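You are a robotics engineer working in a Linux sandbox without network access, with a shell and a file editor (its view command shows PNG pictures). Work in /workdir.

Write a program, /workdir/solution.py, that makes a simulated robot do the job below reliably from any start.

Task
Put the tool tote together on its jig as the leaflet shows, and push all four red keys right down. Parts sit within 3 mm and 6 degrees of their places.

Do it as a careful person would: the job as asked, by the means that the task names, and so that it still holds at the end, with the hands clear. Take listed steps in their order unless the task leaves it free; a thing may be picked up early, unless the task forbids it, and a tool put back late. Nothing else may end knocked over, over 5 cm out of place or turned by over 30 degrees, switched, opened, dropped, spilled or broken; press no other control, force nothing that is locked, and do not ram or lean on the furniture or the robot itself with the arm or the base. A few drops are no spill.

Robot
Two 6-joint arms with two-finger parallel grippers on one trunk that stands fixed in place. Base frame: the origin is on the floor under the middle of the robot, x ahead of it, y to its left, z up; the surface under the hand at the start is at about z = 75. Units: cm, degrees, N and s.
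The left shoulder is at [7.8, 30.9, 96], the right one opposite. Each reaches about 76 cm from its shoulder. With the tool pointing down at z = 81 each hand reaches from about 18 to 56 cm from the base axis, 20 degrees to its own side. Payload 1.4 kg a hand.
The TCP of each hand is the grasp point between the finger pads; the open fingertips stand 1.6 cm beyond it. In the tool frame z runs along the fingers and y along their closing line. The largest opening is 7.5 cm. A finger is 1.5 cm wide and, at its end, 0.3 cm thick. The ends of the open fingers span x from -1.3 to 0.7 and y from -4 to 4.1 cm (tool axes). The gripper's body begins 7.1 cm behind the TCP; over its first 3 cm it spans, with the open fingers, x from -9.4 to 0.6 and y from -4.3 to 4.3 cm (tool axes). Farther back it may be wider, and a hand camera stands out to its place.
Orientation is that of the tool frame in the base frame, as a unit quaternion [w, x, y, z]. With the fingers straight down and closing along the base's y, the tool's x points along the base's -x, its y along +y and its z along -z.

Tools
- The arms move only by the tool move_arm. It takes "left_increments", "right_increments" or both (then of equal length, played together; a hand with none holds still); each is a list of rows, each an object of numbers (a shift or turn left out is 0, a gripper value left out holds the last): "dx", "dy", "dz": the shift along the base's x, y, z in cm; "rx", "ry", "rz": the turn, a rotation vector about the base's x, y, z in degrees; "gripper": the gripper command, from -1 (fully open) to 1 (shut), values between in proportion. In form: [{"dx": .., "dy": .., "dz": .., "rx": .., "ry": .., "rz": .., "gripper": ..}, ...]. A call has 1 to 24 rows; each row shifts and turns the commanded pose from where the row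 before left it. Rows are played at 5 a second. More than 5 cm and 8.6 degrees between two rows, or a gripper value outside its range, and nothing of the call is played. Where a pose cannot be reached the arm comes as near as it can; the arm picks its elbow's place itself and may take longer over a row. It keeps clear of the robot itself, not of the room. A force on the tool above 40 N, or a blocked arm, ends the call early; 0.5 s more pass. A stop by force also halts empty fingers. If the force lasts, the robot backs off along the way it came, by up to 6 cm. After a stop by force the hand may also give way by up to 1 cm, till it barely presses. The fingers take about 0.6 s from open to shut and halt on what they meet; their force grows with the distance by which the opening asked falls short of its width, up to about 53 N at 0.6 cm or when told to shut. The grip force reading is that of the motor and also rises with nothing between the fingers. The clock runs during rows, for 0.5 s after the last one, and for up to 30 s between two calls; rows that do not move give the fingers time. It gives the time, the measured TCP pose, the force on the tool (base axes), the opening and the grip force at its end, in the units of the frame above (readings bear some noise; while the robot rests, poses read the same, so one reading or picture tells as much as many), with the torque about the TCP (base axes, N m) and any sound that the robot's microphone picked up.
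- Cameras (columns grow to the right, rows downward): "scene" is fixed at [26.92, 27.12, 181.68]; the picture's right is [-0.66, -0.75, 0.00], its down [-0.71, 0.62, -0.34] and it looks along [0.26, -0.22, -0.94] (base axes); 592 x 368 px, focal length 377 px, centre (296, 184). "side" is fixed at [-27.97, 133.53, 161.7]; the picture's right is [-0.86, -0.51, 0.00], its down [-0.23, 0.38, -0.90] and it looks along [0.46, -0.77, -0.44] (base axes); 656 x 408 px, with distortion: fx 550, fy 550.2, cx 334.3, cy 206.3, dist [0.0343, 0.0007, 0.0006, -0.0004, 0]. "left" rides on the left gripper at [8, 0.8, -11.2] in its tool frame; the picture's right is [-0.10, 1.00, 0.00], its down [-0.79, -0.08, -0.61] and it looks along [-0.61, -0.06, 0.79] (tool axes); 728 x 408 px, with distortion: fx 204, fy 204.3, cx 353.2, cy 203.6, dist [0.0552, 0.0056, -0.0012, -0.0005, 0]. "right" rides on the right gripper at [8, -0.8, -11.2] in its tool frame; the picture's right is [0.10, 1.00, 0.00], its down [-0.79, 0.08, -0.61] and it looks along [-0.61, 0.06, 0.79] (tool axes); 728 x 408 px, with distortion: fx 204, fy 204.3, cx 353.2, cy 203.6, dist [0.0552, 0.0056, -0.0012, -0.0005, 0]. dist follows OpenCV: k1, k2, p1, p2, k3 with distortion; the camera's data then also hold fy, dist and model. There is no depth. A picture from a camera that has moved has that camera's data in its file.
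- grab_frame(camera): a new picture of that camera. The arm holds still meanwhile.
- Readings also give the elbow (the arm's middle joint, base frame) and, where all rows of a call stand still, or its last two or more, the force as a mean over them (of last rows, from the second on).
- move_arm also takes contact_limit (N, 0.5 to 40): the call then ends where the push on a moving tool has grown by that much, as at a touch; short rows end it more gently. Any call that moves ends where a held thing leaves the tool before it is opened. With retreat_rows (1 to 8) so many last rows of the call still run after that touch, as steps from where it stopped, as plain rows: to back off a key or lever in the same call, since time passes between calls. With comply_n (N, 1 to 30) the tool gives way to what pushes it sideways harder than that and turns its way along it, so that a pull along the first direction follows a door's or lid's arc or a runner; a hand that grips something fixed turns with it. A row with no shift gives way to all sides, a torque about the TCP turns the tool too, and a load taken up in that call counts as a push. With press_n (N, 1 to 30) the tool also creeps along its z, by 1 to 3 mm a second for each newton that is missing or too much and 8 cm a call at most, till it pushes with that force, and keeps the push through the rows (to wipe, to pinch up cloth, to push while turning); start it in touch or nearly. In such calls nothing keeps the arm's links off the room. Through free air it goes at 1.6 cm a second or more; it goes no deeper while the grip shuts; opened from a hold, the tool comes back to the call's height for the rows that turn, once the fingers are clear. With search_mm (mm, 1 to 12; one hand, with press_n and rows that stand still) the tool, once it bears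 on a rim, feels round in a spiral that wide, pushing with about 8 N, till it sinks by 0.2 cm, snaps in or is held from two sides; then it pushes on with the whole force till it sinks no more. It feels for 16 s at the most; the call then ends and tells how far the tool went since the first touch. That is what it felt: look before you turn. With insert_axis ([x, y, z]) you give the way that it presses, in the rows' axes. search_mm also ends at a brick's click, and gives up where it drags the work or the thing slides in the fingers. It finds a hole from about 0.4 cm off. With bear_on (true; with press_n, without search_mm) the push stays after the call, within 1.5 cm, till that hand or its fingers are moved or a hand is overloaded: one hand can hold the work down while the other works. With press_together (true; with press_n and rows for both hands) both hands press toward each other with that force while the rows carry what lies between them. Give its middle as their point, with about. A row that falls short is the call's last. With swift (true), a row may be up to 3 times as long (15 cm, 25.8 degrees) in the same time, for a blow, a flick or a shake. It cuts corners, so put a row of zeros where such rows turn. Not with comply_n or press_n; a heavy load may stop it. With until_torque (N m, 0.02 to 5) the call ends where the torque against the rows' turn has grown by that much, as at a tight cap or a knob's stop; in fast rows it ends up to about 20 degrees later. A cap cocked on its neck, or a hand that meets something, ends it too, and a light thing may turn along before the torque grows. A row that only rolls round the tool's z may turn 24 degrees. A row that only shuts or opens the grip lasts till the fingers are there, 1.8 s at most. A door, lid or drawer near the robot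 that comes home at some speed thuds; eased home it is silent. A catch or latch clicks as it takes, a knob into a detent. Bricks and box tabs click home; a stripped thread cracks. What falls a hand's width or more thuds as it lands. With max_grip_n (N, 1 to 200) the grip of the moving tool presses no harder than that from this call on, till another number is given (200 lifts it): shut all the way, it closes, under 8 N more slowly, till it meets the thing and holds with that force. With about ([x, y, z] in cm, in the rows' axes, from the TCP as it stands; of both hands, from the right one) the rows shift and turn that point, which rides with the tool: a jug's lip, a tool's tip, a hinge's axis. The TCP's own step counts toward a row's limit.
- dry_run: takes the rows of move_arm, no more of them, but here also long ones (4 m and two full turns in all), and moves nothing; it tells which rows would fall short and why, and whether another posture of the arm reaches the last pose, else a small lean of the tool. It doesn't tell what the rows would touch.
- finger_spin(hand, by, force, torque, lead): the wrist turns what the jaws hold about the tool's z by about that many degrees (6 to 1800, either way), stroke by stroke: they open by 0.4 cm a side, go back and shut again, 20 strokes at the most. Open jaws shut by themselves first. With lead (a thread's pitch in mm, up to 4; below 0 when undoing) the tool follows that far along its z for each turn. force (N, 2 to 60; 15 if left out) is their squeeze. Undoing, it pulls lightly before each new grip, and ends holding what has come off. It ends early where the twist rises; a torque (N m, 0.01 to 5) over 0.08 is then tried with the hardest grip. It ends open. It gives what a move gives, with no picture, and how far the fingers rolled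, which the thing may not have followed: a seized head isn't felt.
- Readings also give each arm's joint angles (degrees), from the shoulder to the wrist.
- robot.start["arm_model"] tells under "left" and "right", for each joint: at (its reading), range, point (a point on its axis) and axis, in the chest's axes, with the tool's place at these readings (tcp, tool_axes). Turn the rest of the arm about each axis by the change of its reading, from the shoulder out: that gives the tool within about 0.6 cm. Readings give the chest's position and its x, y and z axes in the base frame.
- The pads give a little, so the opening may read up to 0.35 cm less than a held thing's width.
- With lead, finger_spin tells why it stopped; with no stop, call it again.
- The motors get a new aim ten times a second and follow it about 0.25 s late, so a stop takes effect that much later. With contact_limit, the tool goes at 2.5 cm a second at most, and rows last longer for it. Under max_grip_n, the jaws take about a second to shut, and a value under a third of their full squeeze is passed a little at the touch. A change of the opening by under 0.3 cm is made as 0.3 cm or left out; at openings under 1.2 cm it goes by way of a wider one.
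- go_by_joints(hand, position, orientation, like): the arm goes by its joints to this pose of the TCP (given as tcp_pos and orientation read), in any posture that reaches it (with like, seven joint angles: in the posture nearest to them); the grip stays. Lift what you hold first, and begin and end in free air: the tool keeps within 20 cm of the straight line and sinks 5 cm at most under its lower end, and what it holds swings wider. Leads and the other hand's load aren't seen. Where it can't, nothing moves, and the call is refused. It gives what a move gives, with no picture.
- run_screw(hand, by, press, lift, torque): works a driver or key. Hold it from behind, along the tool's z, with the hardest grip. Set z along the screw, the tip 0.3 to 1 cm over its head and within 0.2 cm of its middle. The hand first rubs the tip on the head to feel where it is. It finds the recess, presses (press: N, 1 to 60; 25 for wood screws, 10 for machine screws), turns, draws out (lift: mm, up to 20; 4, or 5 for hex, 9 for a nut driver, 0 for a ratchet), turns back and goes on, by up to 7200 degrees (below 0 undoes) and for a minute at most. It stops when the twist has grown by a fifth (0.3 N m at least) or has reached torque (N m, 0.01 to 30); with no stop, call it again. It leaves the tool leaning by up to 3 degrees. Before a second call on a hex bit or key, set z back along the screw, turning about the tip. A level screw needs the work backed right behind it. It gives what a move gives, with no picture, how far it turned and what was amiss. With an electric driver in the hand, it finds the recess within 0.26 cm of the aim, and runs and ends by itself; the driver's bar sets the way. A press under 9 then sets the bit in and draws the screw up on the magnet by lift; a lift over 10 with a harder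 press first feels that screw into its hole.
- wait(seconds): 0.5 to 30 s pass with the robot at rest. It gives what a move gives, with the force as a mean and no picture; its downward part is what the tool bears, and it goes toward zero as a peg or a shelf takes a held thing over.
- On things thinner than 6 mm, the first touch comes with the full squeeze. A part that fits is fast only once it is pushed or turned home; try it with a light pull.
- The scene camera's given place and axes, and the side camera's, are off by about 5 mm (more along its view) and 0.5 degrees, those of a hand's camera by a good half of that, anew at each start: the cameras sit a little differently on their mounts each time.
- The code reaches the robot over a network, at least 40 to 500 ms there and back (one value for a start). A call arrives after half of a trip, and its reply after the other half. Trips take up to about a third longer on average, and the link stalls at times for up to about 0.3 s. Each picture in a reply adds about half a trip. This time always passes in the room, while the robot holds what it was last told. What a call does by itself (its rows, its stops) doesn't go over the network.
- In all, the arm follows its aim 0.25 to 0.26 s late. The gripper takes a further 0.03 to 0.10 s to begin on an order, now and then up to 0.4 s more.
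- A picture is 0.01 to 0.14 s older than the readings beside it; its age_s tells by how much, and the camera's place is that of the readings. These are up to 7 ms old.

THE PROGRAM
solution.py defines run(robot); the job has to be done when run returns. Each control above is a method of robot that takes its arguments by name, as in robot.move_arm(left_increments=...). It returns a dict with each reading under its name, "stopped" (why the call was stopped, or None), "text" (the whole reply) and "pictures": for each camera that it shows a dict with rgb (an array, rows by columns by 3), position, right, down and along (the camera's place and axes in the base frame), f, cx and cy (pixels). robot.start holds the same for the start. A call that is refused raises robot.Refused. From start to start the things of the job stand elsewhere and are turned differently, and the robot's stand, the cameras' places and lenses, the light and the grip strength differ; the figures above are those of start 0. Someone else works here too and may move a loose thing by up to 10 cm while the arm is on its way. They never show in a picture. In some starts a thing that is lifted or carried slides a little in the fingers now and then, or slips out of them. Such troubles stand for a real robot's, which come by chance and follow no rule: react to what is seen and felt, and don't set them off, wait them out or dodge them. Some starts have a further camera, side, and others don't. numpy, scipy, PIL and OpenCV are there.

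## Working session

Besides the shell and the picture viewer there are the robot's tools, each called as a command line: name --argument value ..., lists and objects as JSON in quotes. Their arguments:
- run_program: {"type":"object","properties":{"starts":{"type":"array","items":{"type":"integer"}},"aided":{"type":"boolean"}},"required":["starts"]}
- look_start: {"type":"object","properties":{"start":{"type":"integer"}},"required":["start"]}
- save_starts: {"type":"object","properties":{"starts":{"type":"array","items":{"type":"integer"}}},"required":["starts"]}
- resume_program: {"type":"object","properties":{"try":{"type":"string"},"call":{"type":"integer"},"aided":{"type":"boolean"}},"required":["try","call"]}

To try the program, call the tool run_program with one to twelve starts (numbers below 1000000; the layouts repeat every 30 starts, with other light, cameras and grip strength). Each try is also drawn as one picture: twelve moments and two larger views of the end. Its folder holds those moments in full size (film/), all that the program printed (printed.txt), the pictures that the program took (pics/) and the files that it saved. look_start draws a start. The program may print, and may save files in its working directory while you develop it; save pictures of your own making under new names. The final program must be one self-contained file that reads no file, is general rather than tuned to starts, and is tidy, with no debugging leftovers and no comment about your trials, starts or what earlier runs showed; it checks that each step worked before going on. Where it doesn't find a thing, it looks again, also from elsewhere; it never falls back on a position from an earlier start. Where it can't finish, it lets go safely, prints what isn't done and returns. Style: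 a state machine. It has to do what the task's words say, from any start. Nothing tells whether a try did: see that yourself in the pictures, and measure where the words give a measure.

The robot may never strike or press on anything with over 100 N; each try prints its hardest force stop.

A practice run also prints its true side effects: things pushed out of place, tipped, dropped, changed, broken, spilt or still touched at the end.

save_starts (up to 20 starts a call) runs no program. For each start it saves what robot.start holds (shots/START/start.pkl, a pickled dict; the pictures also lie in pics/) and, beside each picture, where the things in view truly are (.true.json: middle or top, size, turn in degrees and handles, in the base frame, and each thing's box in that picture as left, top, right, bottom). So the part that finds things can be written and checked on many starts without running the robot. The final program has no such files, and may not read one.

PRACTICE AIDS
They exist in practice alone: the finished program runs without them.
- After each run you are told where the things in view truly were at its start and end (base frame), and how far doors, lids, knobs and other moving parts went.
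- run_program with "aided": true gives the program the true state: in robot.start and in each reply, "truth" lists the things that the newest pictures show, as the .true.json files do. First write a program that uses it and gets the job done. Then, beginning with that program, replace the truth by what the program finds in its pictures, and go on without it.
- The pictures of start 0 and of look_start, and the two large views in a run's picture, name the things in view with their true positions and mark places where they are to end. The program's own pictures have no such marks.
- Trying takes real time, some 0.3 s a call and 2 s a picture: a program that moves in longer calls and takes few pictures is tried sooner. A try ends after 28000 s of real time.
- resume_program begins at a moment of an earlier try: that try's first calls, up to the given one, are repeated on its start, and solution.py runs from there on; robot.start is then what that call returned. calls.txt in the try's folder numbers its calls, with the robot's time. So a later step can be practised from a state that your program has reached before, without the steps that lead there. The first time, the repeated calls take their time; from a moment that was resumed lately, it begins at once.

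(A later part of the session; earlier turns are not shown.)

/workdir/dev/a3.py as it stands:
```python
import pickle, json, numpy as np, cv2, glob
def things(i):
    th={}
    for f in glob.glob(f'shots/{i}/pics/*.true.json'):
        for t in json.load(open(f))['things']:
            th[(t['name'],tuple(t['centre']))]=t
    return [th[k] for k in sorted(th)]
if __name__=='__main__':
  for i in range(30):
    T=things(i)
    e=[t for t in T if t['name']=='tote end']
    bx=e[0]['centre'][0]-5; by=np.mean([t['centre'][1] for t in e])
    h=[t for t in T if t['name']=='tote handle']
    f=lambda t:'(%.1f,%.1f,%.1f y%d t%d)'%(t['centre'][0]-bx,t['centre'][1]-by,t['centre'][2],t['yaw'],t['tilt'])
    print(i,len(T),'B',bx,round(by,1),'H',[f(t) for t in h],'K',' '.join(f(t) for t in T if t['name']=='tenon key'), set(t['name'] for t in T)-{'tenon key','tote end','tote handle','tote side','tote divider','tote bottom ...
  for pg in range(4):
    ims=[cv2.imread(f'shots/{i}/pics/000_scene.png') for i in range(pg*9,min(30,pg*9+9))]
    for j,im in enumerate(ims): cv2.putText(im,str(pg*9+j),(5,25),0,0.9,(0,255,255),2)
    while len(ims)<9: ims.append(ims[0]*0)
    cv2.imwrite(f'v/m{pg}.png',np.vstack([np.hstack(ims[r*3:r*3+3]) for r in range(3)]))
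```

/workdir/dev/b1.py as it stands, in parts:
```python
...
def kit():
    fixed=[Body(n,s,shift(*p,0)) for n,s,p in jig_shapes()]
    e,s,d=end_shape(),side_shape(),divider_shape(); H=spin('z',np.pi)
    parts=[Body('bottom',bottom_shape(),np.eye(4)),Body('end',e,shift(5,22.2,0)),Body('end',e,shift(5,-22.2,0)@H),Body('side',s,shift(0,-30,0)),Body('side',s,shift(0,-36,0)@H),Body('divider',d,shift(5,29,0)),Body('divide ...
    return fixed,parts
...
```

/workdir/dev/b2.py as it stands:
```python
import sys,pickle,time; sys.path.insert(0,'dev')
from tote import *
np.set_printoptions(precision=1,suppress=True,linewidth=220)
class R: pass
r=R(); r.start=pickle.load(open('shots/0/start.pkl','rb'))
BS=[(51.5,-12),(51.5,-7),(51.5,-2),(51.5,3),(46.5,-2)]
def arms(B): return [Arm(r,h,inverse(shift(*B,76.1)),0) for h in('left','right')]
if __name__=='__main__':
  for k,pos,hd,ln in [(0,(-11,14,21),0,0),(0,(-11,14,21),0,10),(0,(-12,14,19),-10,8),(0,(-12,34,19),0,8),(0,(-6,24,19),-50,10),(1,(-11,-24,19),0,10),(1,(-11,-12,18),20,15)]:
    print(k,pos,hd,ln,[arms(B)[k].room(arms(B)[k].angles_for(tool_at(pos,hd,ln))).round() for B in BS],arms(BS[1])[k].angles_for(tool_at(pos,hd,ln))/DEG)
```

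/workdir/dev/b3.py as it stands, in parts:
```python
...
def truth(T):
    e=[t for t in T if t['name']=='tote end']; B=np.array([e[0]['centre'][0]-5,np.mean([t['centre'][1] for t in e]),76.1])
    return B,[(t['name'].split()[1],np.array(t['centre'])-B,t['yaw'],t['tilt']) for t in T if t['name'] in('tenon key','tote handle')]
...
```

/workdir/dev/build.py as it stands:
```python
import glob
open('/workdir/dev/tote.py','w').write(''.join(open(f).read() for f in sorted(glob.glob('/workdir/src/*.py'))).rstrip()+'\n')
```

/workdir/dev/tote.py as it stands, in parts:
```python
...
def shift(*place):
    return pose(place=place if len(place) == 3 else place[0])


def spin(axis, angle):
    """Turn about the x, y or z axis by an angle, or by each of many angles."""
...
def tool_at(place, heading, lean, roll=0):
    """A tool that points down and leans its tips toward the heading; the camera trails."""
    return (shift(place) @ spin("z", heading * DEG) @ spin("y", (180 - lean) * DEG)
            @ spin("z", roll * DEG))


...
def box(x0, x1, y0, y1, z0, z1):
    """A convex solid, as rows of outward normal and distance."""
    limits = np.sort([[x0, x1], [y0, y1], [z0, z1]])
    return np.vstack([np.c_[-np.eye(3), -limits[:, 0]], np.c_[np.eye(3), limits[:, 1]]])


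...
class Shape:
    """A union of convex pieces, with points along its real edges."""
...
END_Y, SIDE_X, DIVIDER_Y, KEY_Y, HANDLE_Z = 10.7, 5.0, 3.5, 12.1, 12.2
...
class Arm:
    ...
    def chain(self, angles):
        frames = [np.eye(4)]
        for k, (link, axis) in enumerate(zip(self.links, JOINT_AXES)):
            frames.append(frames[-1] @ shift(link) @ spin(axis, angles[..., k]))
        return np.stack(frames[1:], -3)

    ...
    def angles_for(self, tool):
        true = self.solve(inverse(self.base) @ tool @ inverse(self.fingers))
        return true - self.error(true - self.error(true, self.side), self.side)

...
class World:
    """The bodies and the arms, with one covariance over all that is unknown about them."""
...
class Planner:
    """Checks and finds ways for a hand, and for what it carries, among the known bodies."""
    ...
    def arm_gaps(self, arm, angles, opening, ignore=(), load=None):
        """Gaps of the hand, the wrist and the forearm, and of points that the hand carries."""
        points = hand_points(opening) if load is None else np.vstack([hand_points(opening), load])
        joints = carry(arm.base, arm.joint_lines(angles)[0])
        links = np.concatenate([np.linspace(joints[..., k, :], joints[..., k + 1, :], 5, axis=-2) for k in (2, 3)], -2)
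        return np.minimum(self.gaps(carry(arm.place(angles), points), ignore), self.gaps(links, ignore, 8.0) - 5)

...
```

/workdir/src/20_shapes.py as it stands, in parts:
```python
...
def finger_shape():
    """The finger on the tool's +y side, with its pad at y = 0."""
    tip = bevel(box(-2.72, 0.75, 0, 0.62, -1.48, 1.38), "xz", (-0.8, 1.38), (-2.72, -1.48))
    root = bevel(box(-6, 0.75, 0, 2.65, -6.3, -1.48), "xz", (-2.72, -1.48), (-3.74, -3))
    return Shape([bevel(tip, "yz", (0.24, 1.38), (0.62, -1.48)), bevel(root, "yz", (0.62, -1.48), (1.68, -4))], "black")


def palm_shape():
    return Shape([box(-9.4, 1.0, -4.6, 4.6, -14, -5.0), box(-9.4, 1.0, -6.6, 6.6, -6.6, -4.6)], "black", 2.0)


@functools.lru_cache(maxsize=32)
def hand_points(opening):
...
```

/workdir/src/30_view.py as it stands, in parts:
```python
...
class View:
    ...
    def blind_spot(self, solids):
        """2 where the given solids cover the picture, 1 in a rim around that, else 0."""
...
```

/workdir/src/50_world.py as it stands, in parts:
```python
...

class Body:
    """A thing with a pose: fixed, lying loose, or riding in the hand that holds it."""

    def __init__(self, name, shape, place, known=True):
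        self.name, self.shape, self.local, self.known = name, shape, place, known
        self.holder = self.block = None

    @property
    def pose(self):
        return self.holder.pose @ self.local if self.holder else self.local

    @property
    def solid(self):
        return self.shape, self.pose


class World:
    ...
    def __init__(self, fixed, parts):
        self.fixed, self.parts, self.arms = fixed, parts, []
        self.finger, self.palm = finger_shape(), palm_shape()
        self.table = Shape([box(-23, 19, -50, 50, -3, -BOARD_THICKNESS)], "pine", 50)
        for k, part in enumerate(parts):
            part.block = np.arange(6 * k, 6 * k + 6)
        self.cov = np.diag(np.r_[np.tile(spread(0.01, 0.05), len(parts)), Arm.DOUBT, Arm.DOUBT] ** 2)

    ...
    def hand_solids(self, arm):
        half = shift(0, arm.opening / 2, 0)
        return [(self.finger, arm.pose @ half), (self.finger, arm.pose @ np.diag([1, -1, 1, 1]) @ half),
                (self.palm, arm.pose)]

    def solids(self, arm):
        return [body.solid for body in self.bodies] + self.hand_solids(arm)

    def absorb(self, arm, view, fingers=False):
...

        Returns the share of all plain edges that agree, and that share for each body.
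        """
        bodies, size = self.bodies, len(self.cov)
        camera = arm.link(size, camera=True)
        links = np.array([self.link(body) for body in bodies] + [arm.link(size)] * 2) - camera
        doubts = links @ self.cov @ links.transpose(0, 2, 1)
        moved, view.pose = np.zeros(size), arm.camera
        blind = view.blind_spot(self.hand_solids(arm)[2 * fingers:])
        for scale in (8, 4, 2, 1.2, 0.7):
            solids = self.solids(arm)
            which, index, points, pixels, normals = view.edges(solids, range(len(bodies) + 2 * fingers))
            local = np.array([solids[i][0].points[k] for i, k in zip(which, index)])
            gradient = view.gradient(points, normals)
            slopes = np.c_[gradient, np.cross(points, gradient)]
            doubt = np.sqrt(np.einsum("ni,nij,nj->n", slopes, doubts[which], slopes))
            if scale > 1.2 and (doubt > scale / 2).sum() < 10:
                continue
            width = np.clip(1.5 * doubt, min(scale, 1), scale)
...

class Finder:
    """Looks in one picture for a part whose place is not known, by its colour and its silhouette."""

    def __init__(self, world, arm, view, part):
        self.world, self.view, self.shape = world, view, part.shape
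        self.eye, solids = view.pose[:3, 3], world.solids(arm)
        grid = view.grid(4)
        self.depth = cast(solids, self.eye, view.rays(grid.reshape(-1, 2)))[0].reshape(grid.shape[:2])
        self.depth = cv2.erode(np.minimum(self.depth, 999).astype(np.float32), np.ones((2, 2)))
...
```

```bash
cd /workdir && cat > dev/c3.py <<'E'
import sys; sys.path.insert(0,'dev')
from b2 import *
from b1 import kit
f,p=kit(); w=World(f,p); pl=Planner(w); H=spin('z',np.pi); Q=spin('z',np.pi/2)
A=[arms(B) for B in BS]
p[1].local=shift(0,END_Y,0); p[2].local=shift(0,-END_Y,0)@H
def table(name,part,path,points,hands,leans,hds,rolls,need=0,gmin=-1):
    home=part.local; out=[]
    for k in hands:
        for pt in points:
          for hd in hds:
            for roll in rolls:
              for lean in leans:
                G=tool_at(pt,hd,lean,roll)@shift(-.15,0,-1)
                pick=[shift(0,0,dz)@home@G for dz in (0,3)]; T=[g@G for g in path]
                room=np.array([a[k].room(a[k].angles_for(np.array(pick+T))).min() for a in A])
                if room[need]<-1: continue
                a=A[need][k]; g1=pl.arm_gaps(a,a.angles_for(np.array(pick)),3.0,ignore=[part]).min(); g2=pl.arm_gaps(a,a.angles_for(np.array(T)),2.2,ignore=[part])
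                if min(g1,g2.min())>gmin: print(name,'LR'[k],pt,hd,roll,lean,room.round(),'gap %.1f'%g1,g2)
    part.local=path[-1]
p[3].local=shift(-5,0,3.8)@Q
table('far',p[4],[shift(5,0,z)@Q@H for z in(12.5,8,5,3.8)],[(x,0,3.7) for x in (0,2,4,6,-2)],[1],(30,40,45,50,55,60),(180,),(0,),need=3,gmin=-.3)
table('far',p[4],[shift(5,0,z)@Q@H for z in(12.5,8,5,3.8)],[],[1],(),(),())
table('div-',p[5],[shift(0,-3.5,z) for z in(9.3,6,5,3.8)],[(x,0,z) for x in (0,-1,-2,-3) for z in (3.6,4.1)],[0],(45,50,55,60),(0,),(0,),need=0)
E
OMP_NUM_THREADS=1 python dev/c3.py
```

```text
far R (0, 0, 3.7) 180 0 60 [12. 16. 14.  7. 24.] gap 1.2 [2.91 1.61 0.92 0.22]
far R (-2, 0, 3.7) 180 0 60 [14. 16. 12.  0. 28.] gap 1.2 [ 0.91  0.91  0.05 -0.06]
div- L (0, 0, 3.6) 0 0 60 [15. 40. 43. 43. 33.] gap -0.3 [2.9  1.92 1.23 0.54]
div- L (0, 0, 4.1) 0 0 60 [14. 40. 44. 44. 33.] gap -0.1 [2.9  2.04 1.44 0.64]
div- L (-1, 0, 3.6) 0 0 55 [ 5. 35. 47. 47. 35.] gap -0.1 [3.   1.65 1.   0.34]
div- L (-1, 0, 3.6) 0 0 60 [19. 41. 42. 42. 31.] gap -0.3 [3.   1.54 0.92 0.14]
div- L (-1, 0, 4.1) 0 0 55 [ 3. 34. 47. 48. 35.] gap 0.3 [3.   1.8  1.26 0.52]
div- L (-1, 0, 4.1) 0 0 60 [18. 41. 43. 43. 31.] gap -0.3 [3.   1.64 1.04 0.24]
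div- L (-2, 0, 3.6) 0 0 55 [10. 38. 45. 45. 32.] gap 0.1 [ 3.    1.3   0.65 -0.  ]
div- L (-2, 0, 3.6) 0 0 60 [22. 40. 40. 40. 28.] gap 0.0 [ 3.    1.14  0.54 -0.23]
div- L (-2, 0, 4.1) 0 0 55 [ 9. 37. 45. 45. 32.] gap 0.3 [3.   1.34 0.8  0.06]
div- L (-2, 0, 4.1) 0 0 60 [21. 40. 41. 41. 28.] gap 0.0 [ 3.    1.31  0.64 -0.08]
div- L (-3, 0, 3.6) 0 0 55 [15. 40. 42. 42. 30.] gap 1.1 [ 3.    0.8   0.3  -0.35]
div- L (-3, 0, 3.6) 0 0 60 [25. 40. 38. 38. 26.] gap 1.0 [ 3.    0.74  0.14 -0.38]
div- L (-3, 0, 4.1) 0 0 55 [14. 40. 42. 42. 30.] gap 1.1 [ 3.    1.    0.34 -0.35]
div- L (-3, 0, 4.1) 0 0 60 [25. 40. 38. 38. 26.] gap 1.0 [ 3.    0.94  0.31 -0.38]
```

```bash
cd /workdir
python - <<'E'
import sys; sys.path.insert(0,'dev')
from b3 import *
for i in range(30):
    B,tr=truth(things(i)); print(i,B[:2],' '.join('%s(%.1f,%.1f,%.1f y%d t%d)'%(n[0],*p,y,t) for n,p,y,t in tr))
E
cat shots/3/pics/000_left.true.json | head -c 900
```

```text
0 [51.5 -7. ] k(-11.9,14.3,0.7 y135 t90) k(-5.7,27.2,0.7 y57 t90) k(-4.6,35.2,0.7 y-107 t90) k(-4.0,21.7,0.7 y-30 t90) h(-1.0,45.5,0.8 y-172 t0)
1 [46.5 -2. ] k(-18.5,23.2,0.7 y-2 t90) k(-16.6,29.5,0.7 y20 t90) k(-9.7,9.2,0.7 y80 t90) k(-4.4,26.4,0.7 y-148 t90) h(-1.0,41.0,0.8 y0 t0)
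2 [51.5 -2. ] k(-18.5,22.3,0.7 y-11 t90) k(-18.1,25.8,0.7 y-81 t90) k(-12.0,17.2,0.7 y86 t90) k(-7.1,32.6,0.7 y97 t90) h(-9.0,45.7,0.8 y7 t0)
3 [51.5  3. ] k(-20.2,23.8,0.7 y0 t113) k(-17.8,29.0,0.7 y166 t90) k(-10.1,10.9,0.7 y-65 t90) k(-2.3,33.4,0.7 y-32 t90) h(-1.0,41.0,0.8 y0 t0)
4 [51.5 -2. ] k(-18.1,25.9,0.7 y-99 t90) k(-10.0,24.1,2.8 y-90 t0) k(-5.8,21.8,0.7 y135 t90) k(-5.6,36.6,0.7 y-13 t90) h(-1.0,41.0,0.8 y0 t0)
5 [46.5 -2. ] k(-19.2,26.3,0.7 y-167 t90) k(-14.8,22.3,0.7 y16 t90) k(-10.0,28.9,2.8 y-90 t0) k(0.1,32.1,0.7 y178 t90) h(-0.8,46.1,0.8 y35 t7)
6 [ 51.5 -12. ] k(-18.1,9.7,0.7 y-117 t90) k(-15.9,35.9,0.7 y58 t90) k(-13.8,25.6,0.7 y-139 t90) k(-10.0,28.9,2.8 y-90 t0) h(1.3,46.2,0.8 y151 t8)
7 [46.5 -2. ] k(-19.7,20.5,0.7 y-9 t90) k(-15.7,30.6,0.7 y-109 t90) k(-15.3,23.9,0.7 y91 t90) k(-7.3,27.6,0.7 y-86 t90) h(1.8,46.4,0.8 y145 t7)
8 [51.5 -7. ] k(-15.0,16.5,0.7 y-88 t90) k(-5.8,31.7,0.7 y108 t90) k(-3.9,22.7,0.7 y15 t90) k(3.3,25.8,0.7 y-29 t90) h(-6.4,44.2,0.8 y-176 t0)
9 [51.5 -2. ] k(-14.7,22.5,0.7 y39 t90) k(-9.1,45.5,0.7 y91 t90) k(-6.9,35.6,0.7 y-118 t90) k(-5.8,24.1,0.7 y107 t90) h(-1.0,41.0,0.8 y0 t0)
10 [51.5 -2. ] k(-15.4,27.5,0.7 y-92 t90) k(-15.3,19.4,0.7 y108 t90) k(-5.7,34.7,1.1 y92 t90) k(-5.5,23.3,0.7 y108 t90) h(-6.6,44.2,0.8 y7 t0)
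11 [46.5 -2. ] k(-13.5,21.8,0.7 y-43 t90) k(-11.3,9.8,0.7 y129 t90) k(-5.1,25.0,0.7 y166 t90) k(-2.9,33.9,0.7 y-93 t90) h(-5.9,40.9,0.8 y-7 t0)
12 [51.5  3. ] k(-19.4,16.3,0.7 y-79 t90) k(-13.8,23.5,0.7 y-70 t90) k(-6.3,27.8,0.7 y49 t90) k(-2.0,31.4,0.7 y97 t90) h(-1.9,44.2,0.8 y-154 t0)
13 [51.5 -2. ] k(-17.6,17.9,0.7 y-157 t90) k(-15.2,28.9,0.7 y82 t90) k(-7.3,32.7,0.7 y107 t90) k(-7.1,25.2,0.7 y120 t90) h(-1.0,41.0,0.8 y0 t0)
14 [51.5 -7. ] k(-16.6,31.9,0.7 y-159 t90) k(-15.2,18.3,0.7 y-142 t90) k(-14.3,27.4,0.7 y108 t90) k(-5.5,24.6,0.7 y146 t90) h(2.2,44.1,0.8 y0 t0)
15 [ 51.5 -12. ] k(-18.4,28.4,0.7 y6 t90) k(-17.3,14.1,0.7 y-35 t90) k(-13.8,30.3,0.7 y69 t90) k(-3.1,34.2,0.7 y166 t90) h(-8.5,44.5,0.8 y155 t0)
16 [46.5 -2. ] k(-18.5,33.4,0.7 y154 t90) k(-16.5,23.4,0.7 y-153 t90) k(-12.0,8.3,0.7 y154 t90) k(-5.9,28.4,0.7 y-134 t90) h(-0.3,41.8,0.8 y166 t0)
17 [51.5 -2. ] k(-19.7,23.1,0.7 y179 t90) k(-17.2,15.5,0.7 y128 t90) k(-6.6,25.7,0.7 y-87 t90) k(-4.8,36.2,0.7 y158 t90) h(4.8,47.7,0.2 y-2 t31)
18 [51.5 -2. ] k(-10.9,10.7,0.7 y177 t90) k(-10.0,28.9,2.8 y-90 t0) k(-5.8,30.8,0.7 y-74 t90) k(-5.3,25.9,0.7 y143 t90) h(-7.3,41.6,0.8 y169 t0)
19 [51.5 -2. ] k(-16.3,33.6,0.7 y-62 t90) k(-10.0,24.1,2.8 y-90 t0) k(-5.8,19.1,0.7 y96 t90) k(-3.4,27.0,0.7 y-116 t90) h(-2.0,45.9,0.8 y149 t0)
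20 [51.5 -2. ] k(-6.3,31.5,0.7 y56 t90) k(-5.8,20.4,0.7 y20 t90) k(-2.4,34.8,0.7 y116 t90) k(0.0,25.7,0.7 y144 t90) h(-4.8,46.9,0.7 y22 t9)
21 [51.5 -2. ] k(-14.2,22.1,0.7 y39 t90) k(-6.9,34.1,0.7 y-100 t90) k(-5.9,26.7,0.7 y54 t90) k(-3.9,43.3,0.7 y172 t90) h(-14.8,40.8,0.8 y86 t0)
22 [51.5  3. ] k(-19.2,19.7,0.7 y178 t90) k(-17.6,32.5,0.7 y2 t90) k(-13.7,21.8,0.7 y108 t90) k(-5.4,29.3,0.7 y-87 t90) h(-1.0,41.0,0.8 y0 t0)
23 [46.5 -2. ] k(-19.7,22.0,0.7 y178 t90) k(-19.6,31.6,0.7 y20 t90) k(-10.3,36.9,0.7 y-1 t90) k(-4.7,21.8,1.1 y-92 t90) h(-1.0,41.0,0.8 y0 t0)
24 [51.5 -7. ] k(-13.2,34.4,0.7 y-110 t90) k(-10.0,15.0,0.7 y-31 t90) k(-6.1,27.7,0.7 y1 t90) k(-5.5,23.5,0.7 y-90 t90) h(-7.9,44.4,0.8 y-175 t0)
25 [51.5 -2. ] k(-13.4,28.1,0.7 y-81 t90) k(-4.9,34.9,0.7 y-67 t90) k(-3.6,26.0,0.7 y144 t90) k(-2.5,17.8,0.7 y78 t90) h(-0.6,47.1,0.6 y12 t13)
26 [51.5 -2. ] k(-18.1,32.4,0.7 y-103 t90) k(-12.6,17.2,0.7 y95 t90) k(-5.1,24.8,0.7 y-155 t90) k(-4.4,37.6,0.7 y160 t90) h(-1.0,41.0,0.8 y0 t0)
27 [51.5  3. ] k(-17.6,23.0,0.7 y-83 t90) k(-16.1,36.4,0.7 y59 t90) k(-14.8,29.7,0.7 y-69 t90) k(-6.6,25.1,0.7 y-116 t90) h(-1.0,41.0,0.8 y0 t0)
28 [46.5 -2. ] k(-15.0,26.2,0.7 y19 t90) k(-12.8,14.1,0.7 y-47 t90) k(-5.2,37.2,0.7 y123 t90) k(-4.1,24.2,0.7 y114 t90) h(-1.7,42.6,0.8 y-1 t0)
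29 [46.5 -2. ] k(-16.4,26.0,0.7 y-85 t90) k(-14.5,30.7,0.7 y136 t90) k(-8.2,44.7,0.7 y37 t90) k(-6.0,20.0,0.7 y-98 t90) h(-1.0,41.0,0.8 y0 t0)
{"time_s": 0.0, "things": [{"name": "tote end", "centre": [56.5, -19.2, 83.4], "size": [1.4, 13.2, 14.6], "yaw": -90.0, "tilt": 0, "foot_top_z": [76.1, 90.7], "box": [-13, 246, 123, 341]}, {"name": "tote handle", "centre": [50.5, 44.0, 76.9], "size": [30.0, 2.2, 1.6], "yaw": 0.0, "tilt": 0, "foot_top_z": [76.1, 77.7], "box": [331, 165, 357, 262]}, {"name": "tote end", "centre": [56.5, 25.2, 83.4], "size": [1.4, 13.2, 14.6], "yaw": 90.0, "tilt": 0, "foot_top_z": [76.1, 90.7]}, {"name": "tenon key", "centre": [49.2, 36.4, 76.8], "size": [1.4, 2.2, 5.2], "yaw": -32.0, "tilt": 90, "foot_top_z": [76.1, 77.5], "box": [310, 211, 321, 230]}, {"name": "tote side", "centre": [51.5, -27.0, 78.6], "size": [20.9, 1.0, 5.0], "yaw": 0.0, "tilt": 0, "foot_top_z": [76.1, 81.1], "box": [-86, 223, 47, 287]}, {"name": "tenon key", "centre": [33.7, 32.0, 76.8], "size": [1.4, 2.2, 5.2], "yaw": 166.0, "tilt": 
```

```bash
cd /workdir && python - <<'E'
import re
s=open('src/50_world.py').read()
i=s.index('class Finder:')
s=s[:i].rstrip()+'\n'
s=s.replace('''class Body:
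    """A thing with a pose: fixed, lying loose, or riding in the hand that holds it."""

    def __init__(self, name, shape, place, known=True):
        self.name, self.shape, self.local, self.known = name, shape, place, known
        self.holder = self.block = None
''','''class Body:
    """A thing with a pose: fixed, lying loose, or riding in the hand that holds it."""

    def __init__(self, name, shape, place=None):
        self.name, self.shape, self.known = name, shape, place is not None
        self.local = place if self.known else np.eye(4)
        self.holder = self.block = self.slot = None
''')
s=s.replace('''        self.finger, self.palm = finger_shape(), palm_shape()
''','''        self.finger, self.palm, self.wrist, self.limb = finger_shape(), palm_shape(), wrist_shape(), limb_shape()
''')
s=s.replace('''    def solids(self, arm):
        return [body.solid for body in self.bodies] + self.hand_solids(arm)
''','''    def other(self, arm):
        return self.arms[arm is self.arms[0]]

    def arm_solids(self, arm):
        """The whole of an arm, roughly, as it stands in the way of the other one."""
        limbs = arm.base @ arm.chain(arm.angles)[[1, 2, 3]]
        limbs[2] = limbs[2] @ shift(0, 0, arm.links[4, 2] - self.limb.high[2] + 3)
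        return self.hand_solids(arm) + [(self.wrist, arm.pose)] + [(self.limb, limb) for limb in limbs]

    def solids(self, arm):
        return [body.solid for body in self.bodies] + self.hand_solids(arm) + self.arm_solids(self.other(arm))
''')
s=s.replace('''        blind = view.blind_spot(self.hand_solids(arm)[2 * fingers:])
''','''        blind = view.blind_spot(self.hand_solids(arm)[2 * fingers:])
        blind = np.maximum(blind, np.minimum(view.blind_spot(self.arm_solids(self.other(arm))[:2]), 1))
''')
open('src/50_world.py','w').write(s)
s=open('src/20_shapes.py').read()
s=s.replace('''@functools.lru_cache(maxsize=32)''','''def wrist_shape():
    """The gripper's motor, and the camera with its strut."""
    return Shape([box(-8, -0.8, -3.6, 3.6, -21, -14), box(1, 10.2, -2.4, 2.4, -14.6, -10.2)], "black", 4.0)


def limb_shape():
    return Shape([box(-4.5, 4.5, -4.5, 4.5, -4, 31)], "black", 8.0)


@functools.lru_cache(maxsize=32)''')
open('src/20_shapes.py','w').write(s)
E
python dev/build.py; python - <<'E'
import sys; sys.path.insert(0,'dev')
from b2 import *
print(arms(BS[0])[0].links)
E
ls pics runs/005_start0 runs/006_start0 runs/007_start0 v | head -80
```

```text
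[[ 6.  30.  91.9]
 [ 2.   0.   4.1]
 [ 0.   0.  26.4]
 [ 0.   0.  25.2]
 [ 0.   0.   7.4]
 [ 0.   0.   0. ]]
pics:

runs/005_start0:
calls.txt
film
film.png
log.pkl
pics
printed.txt
solution.py

runs/006_start0:
calls.txt
film
film.png
log.pkl
pics
printed.txt
solution.py

runs/007_start0:
calls.txt
film
film.png
log.pkl
pics
printed.txt
solution.py

v:
a.png
a0.png
a1.png
a2.png
a3.png
a4.png
b.png
m0.png
m1.png
m2.png
m3.png
```

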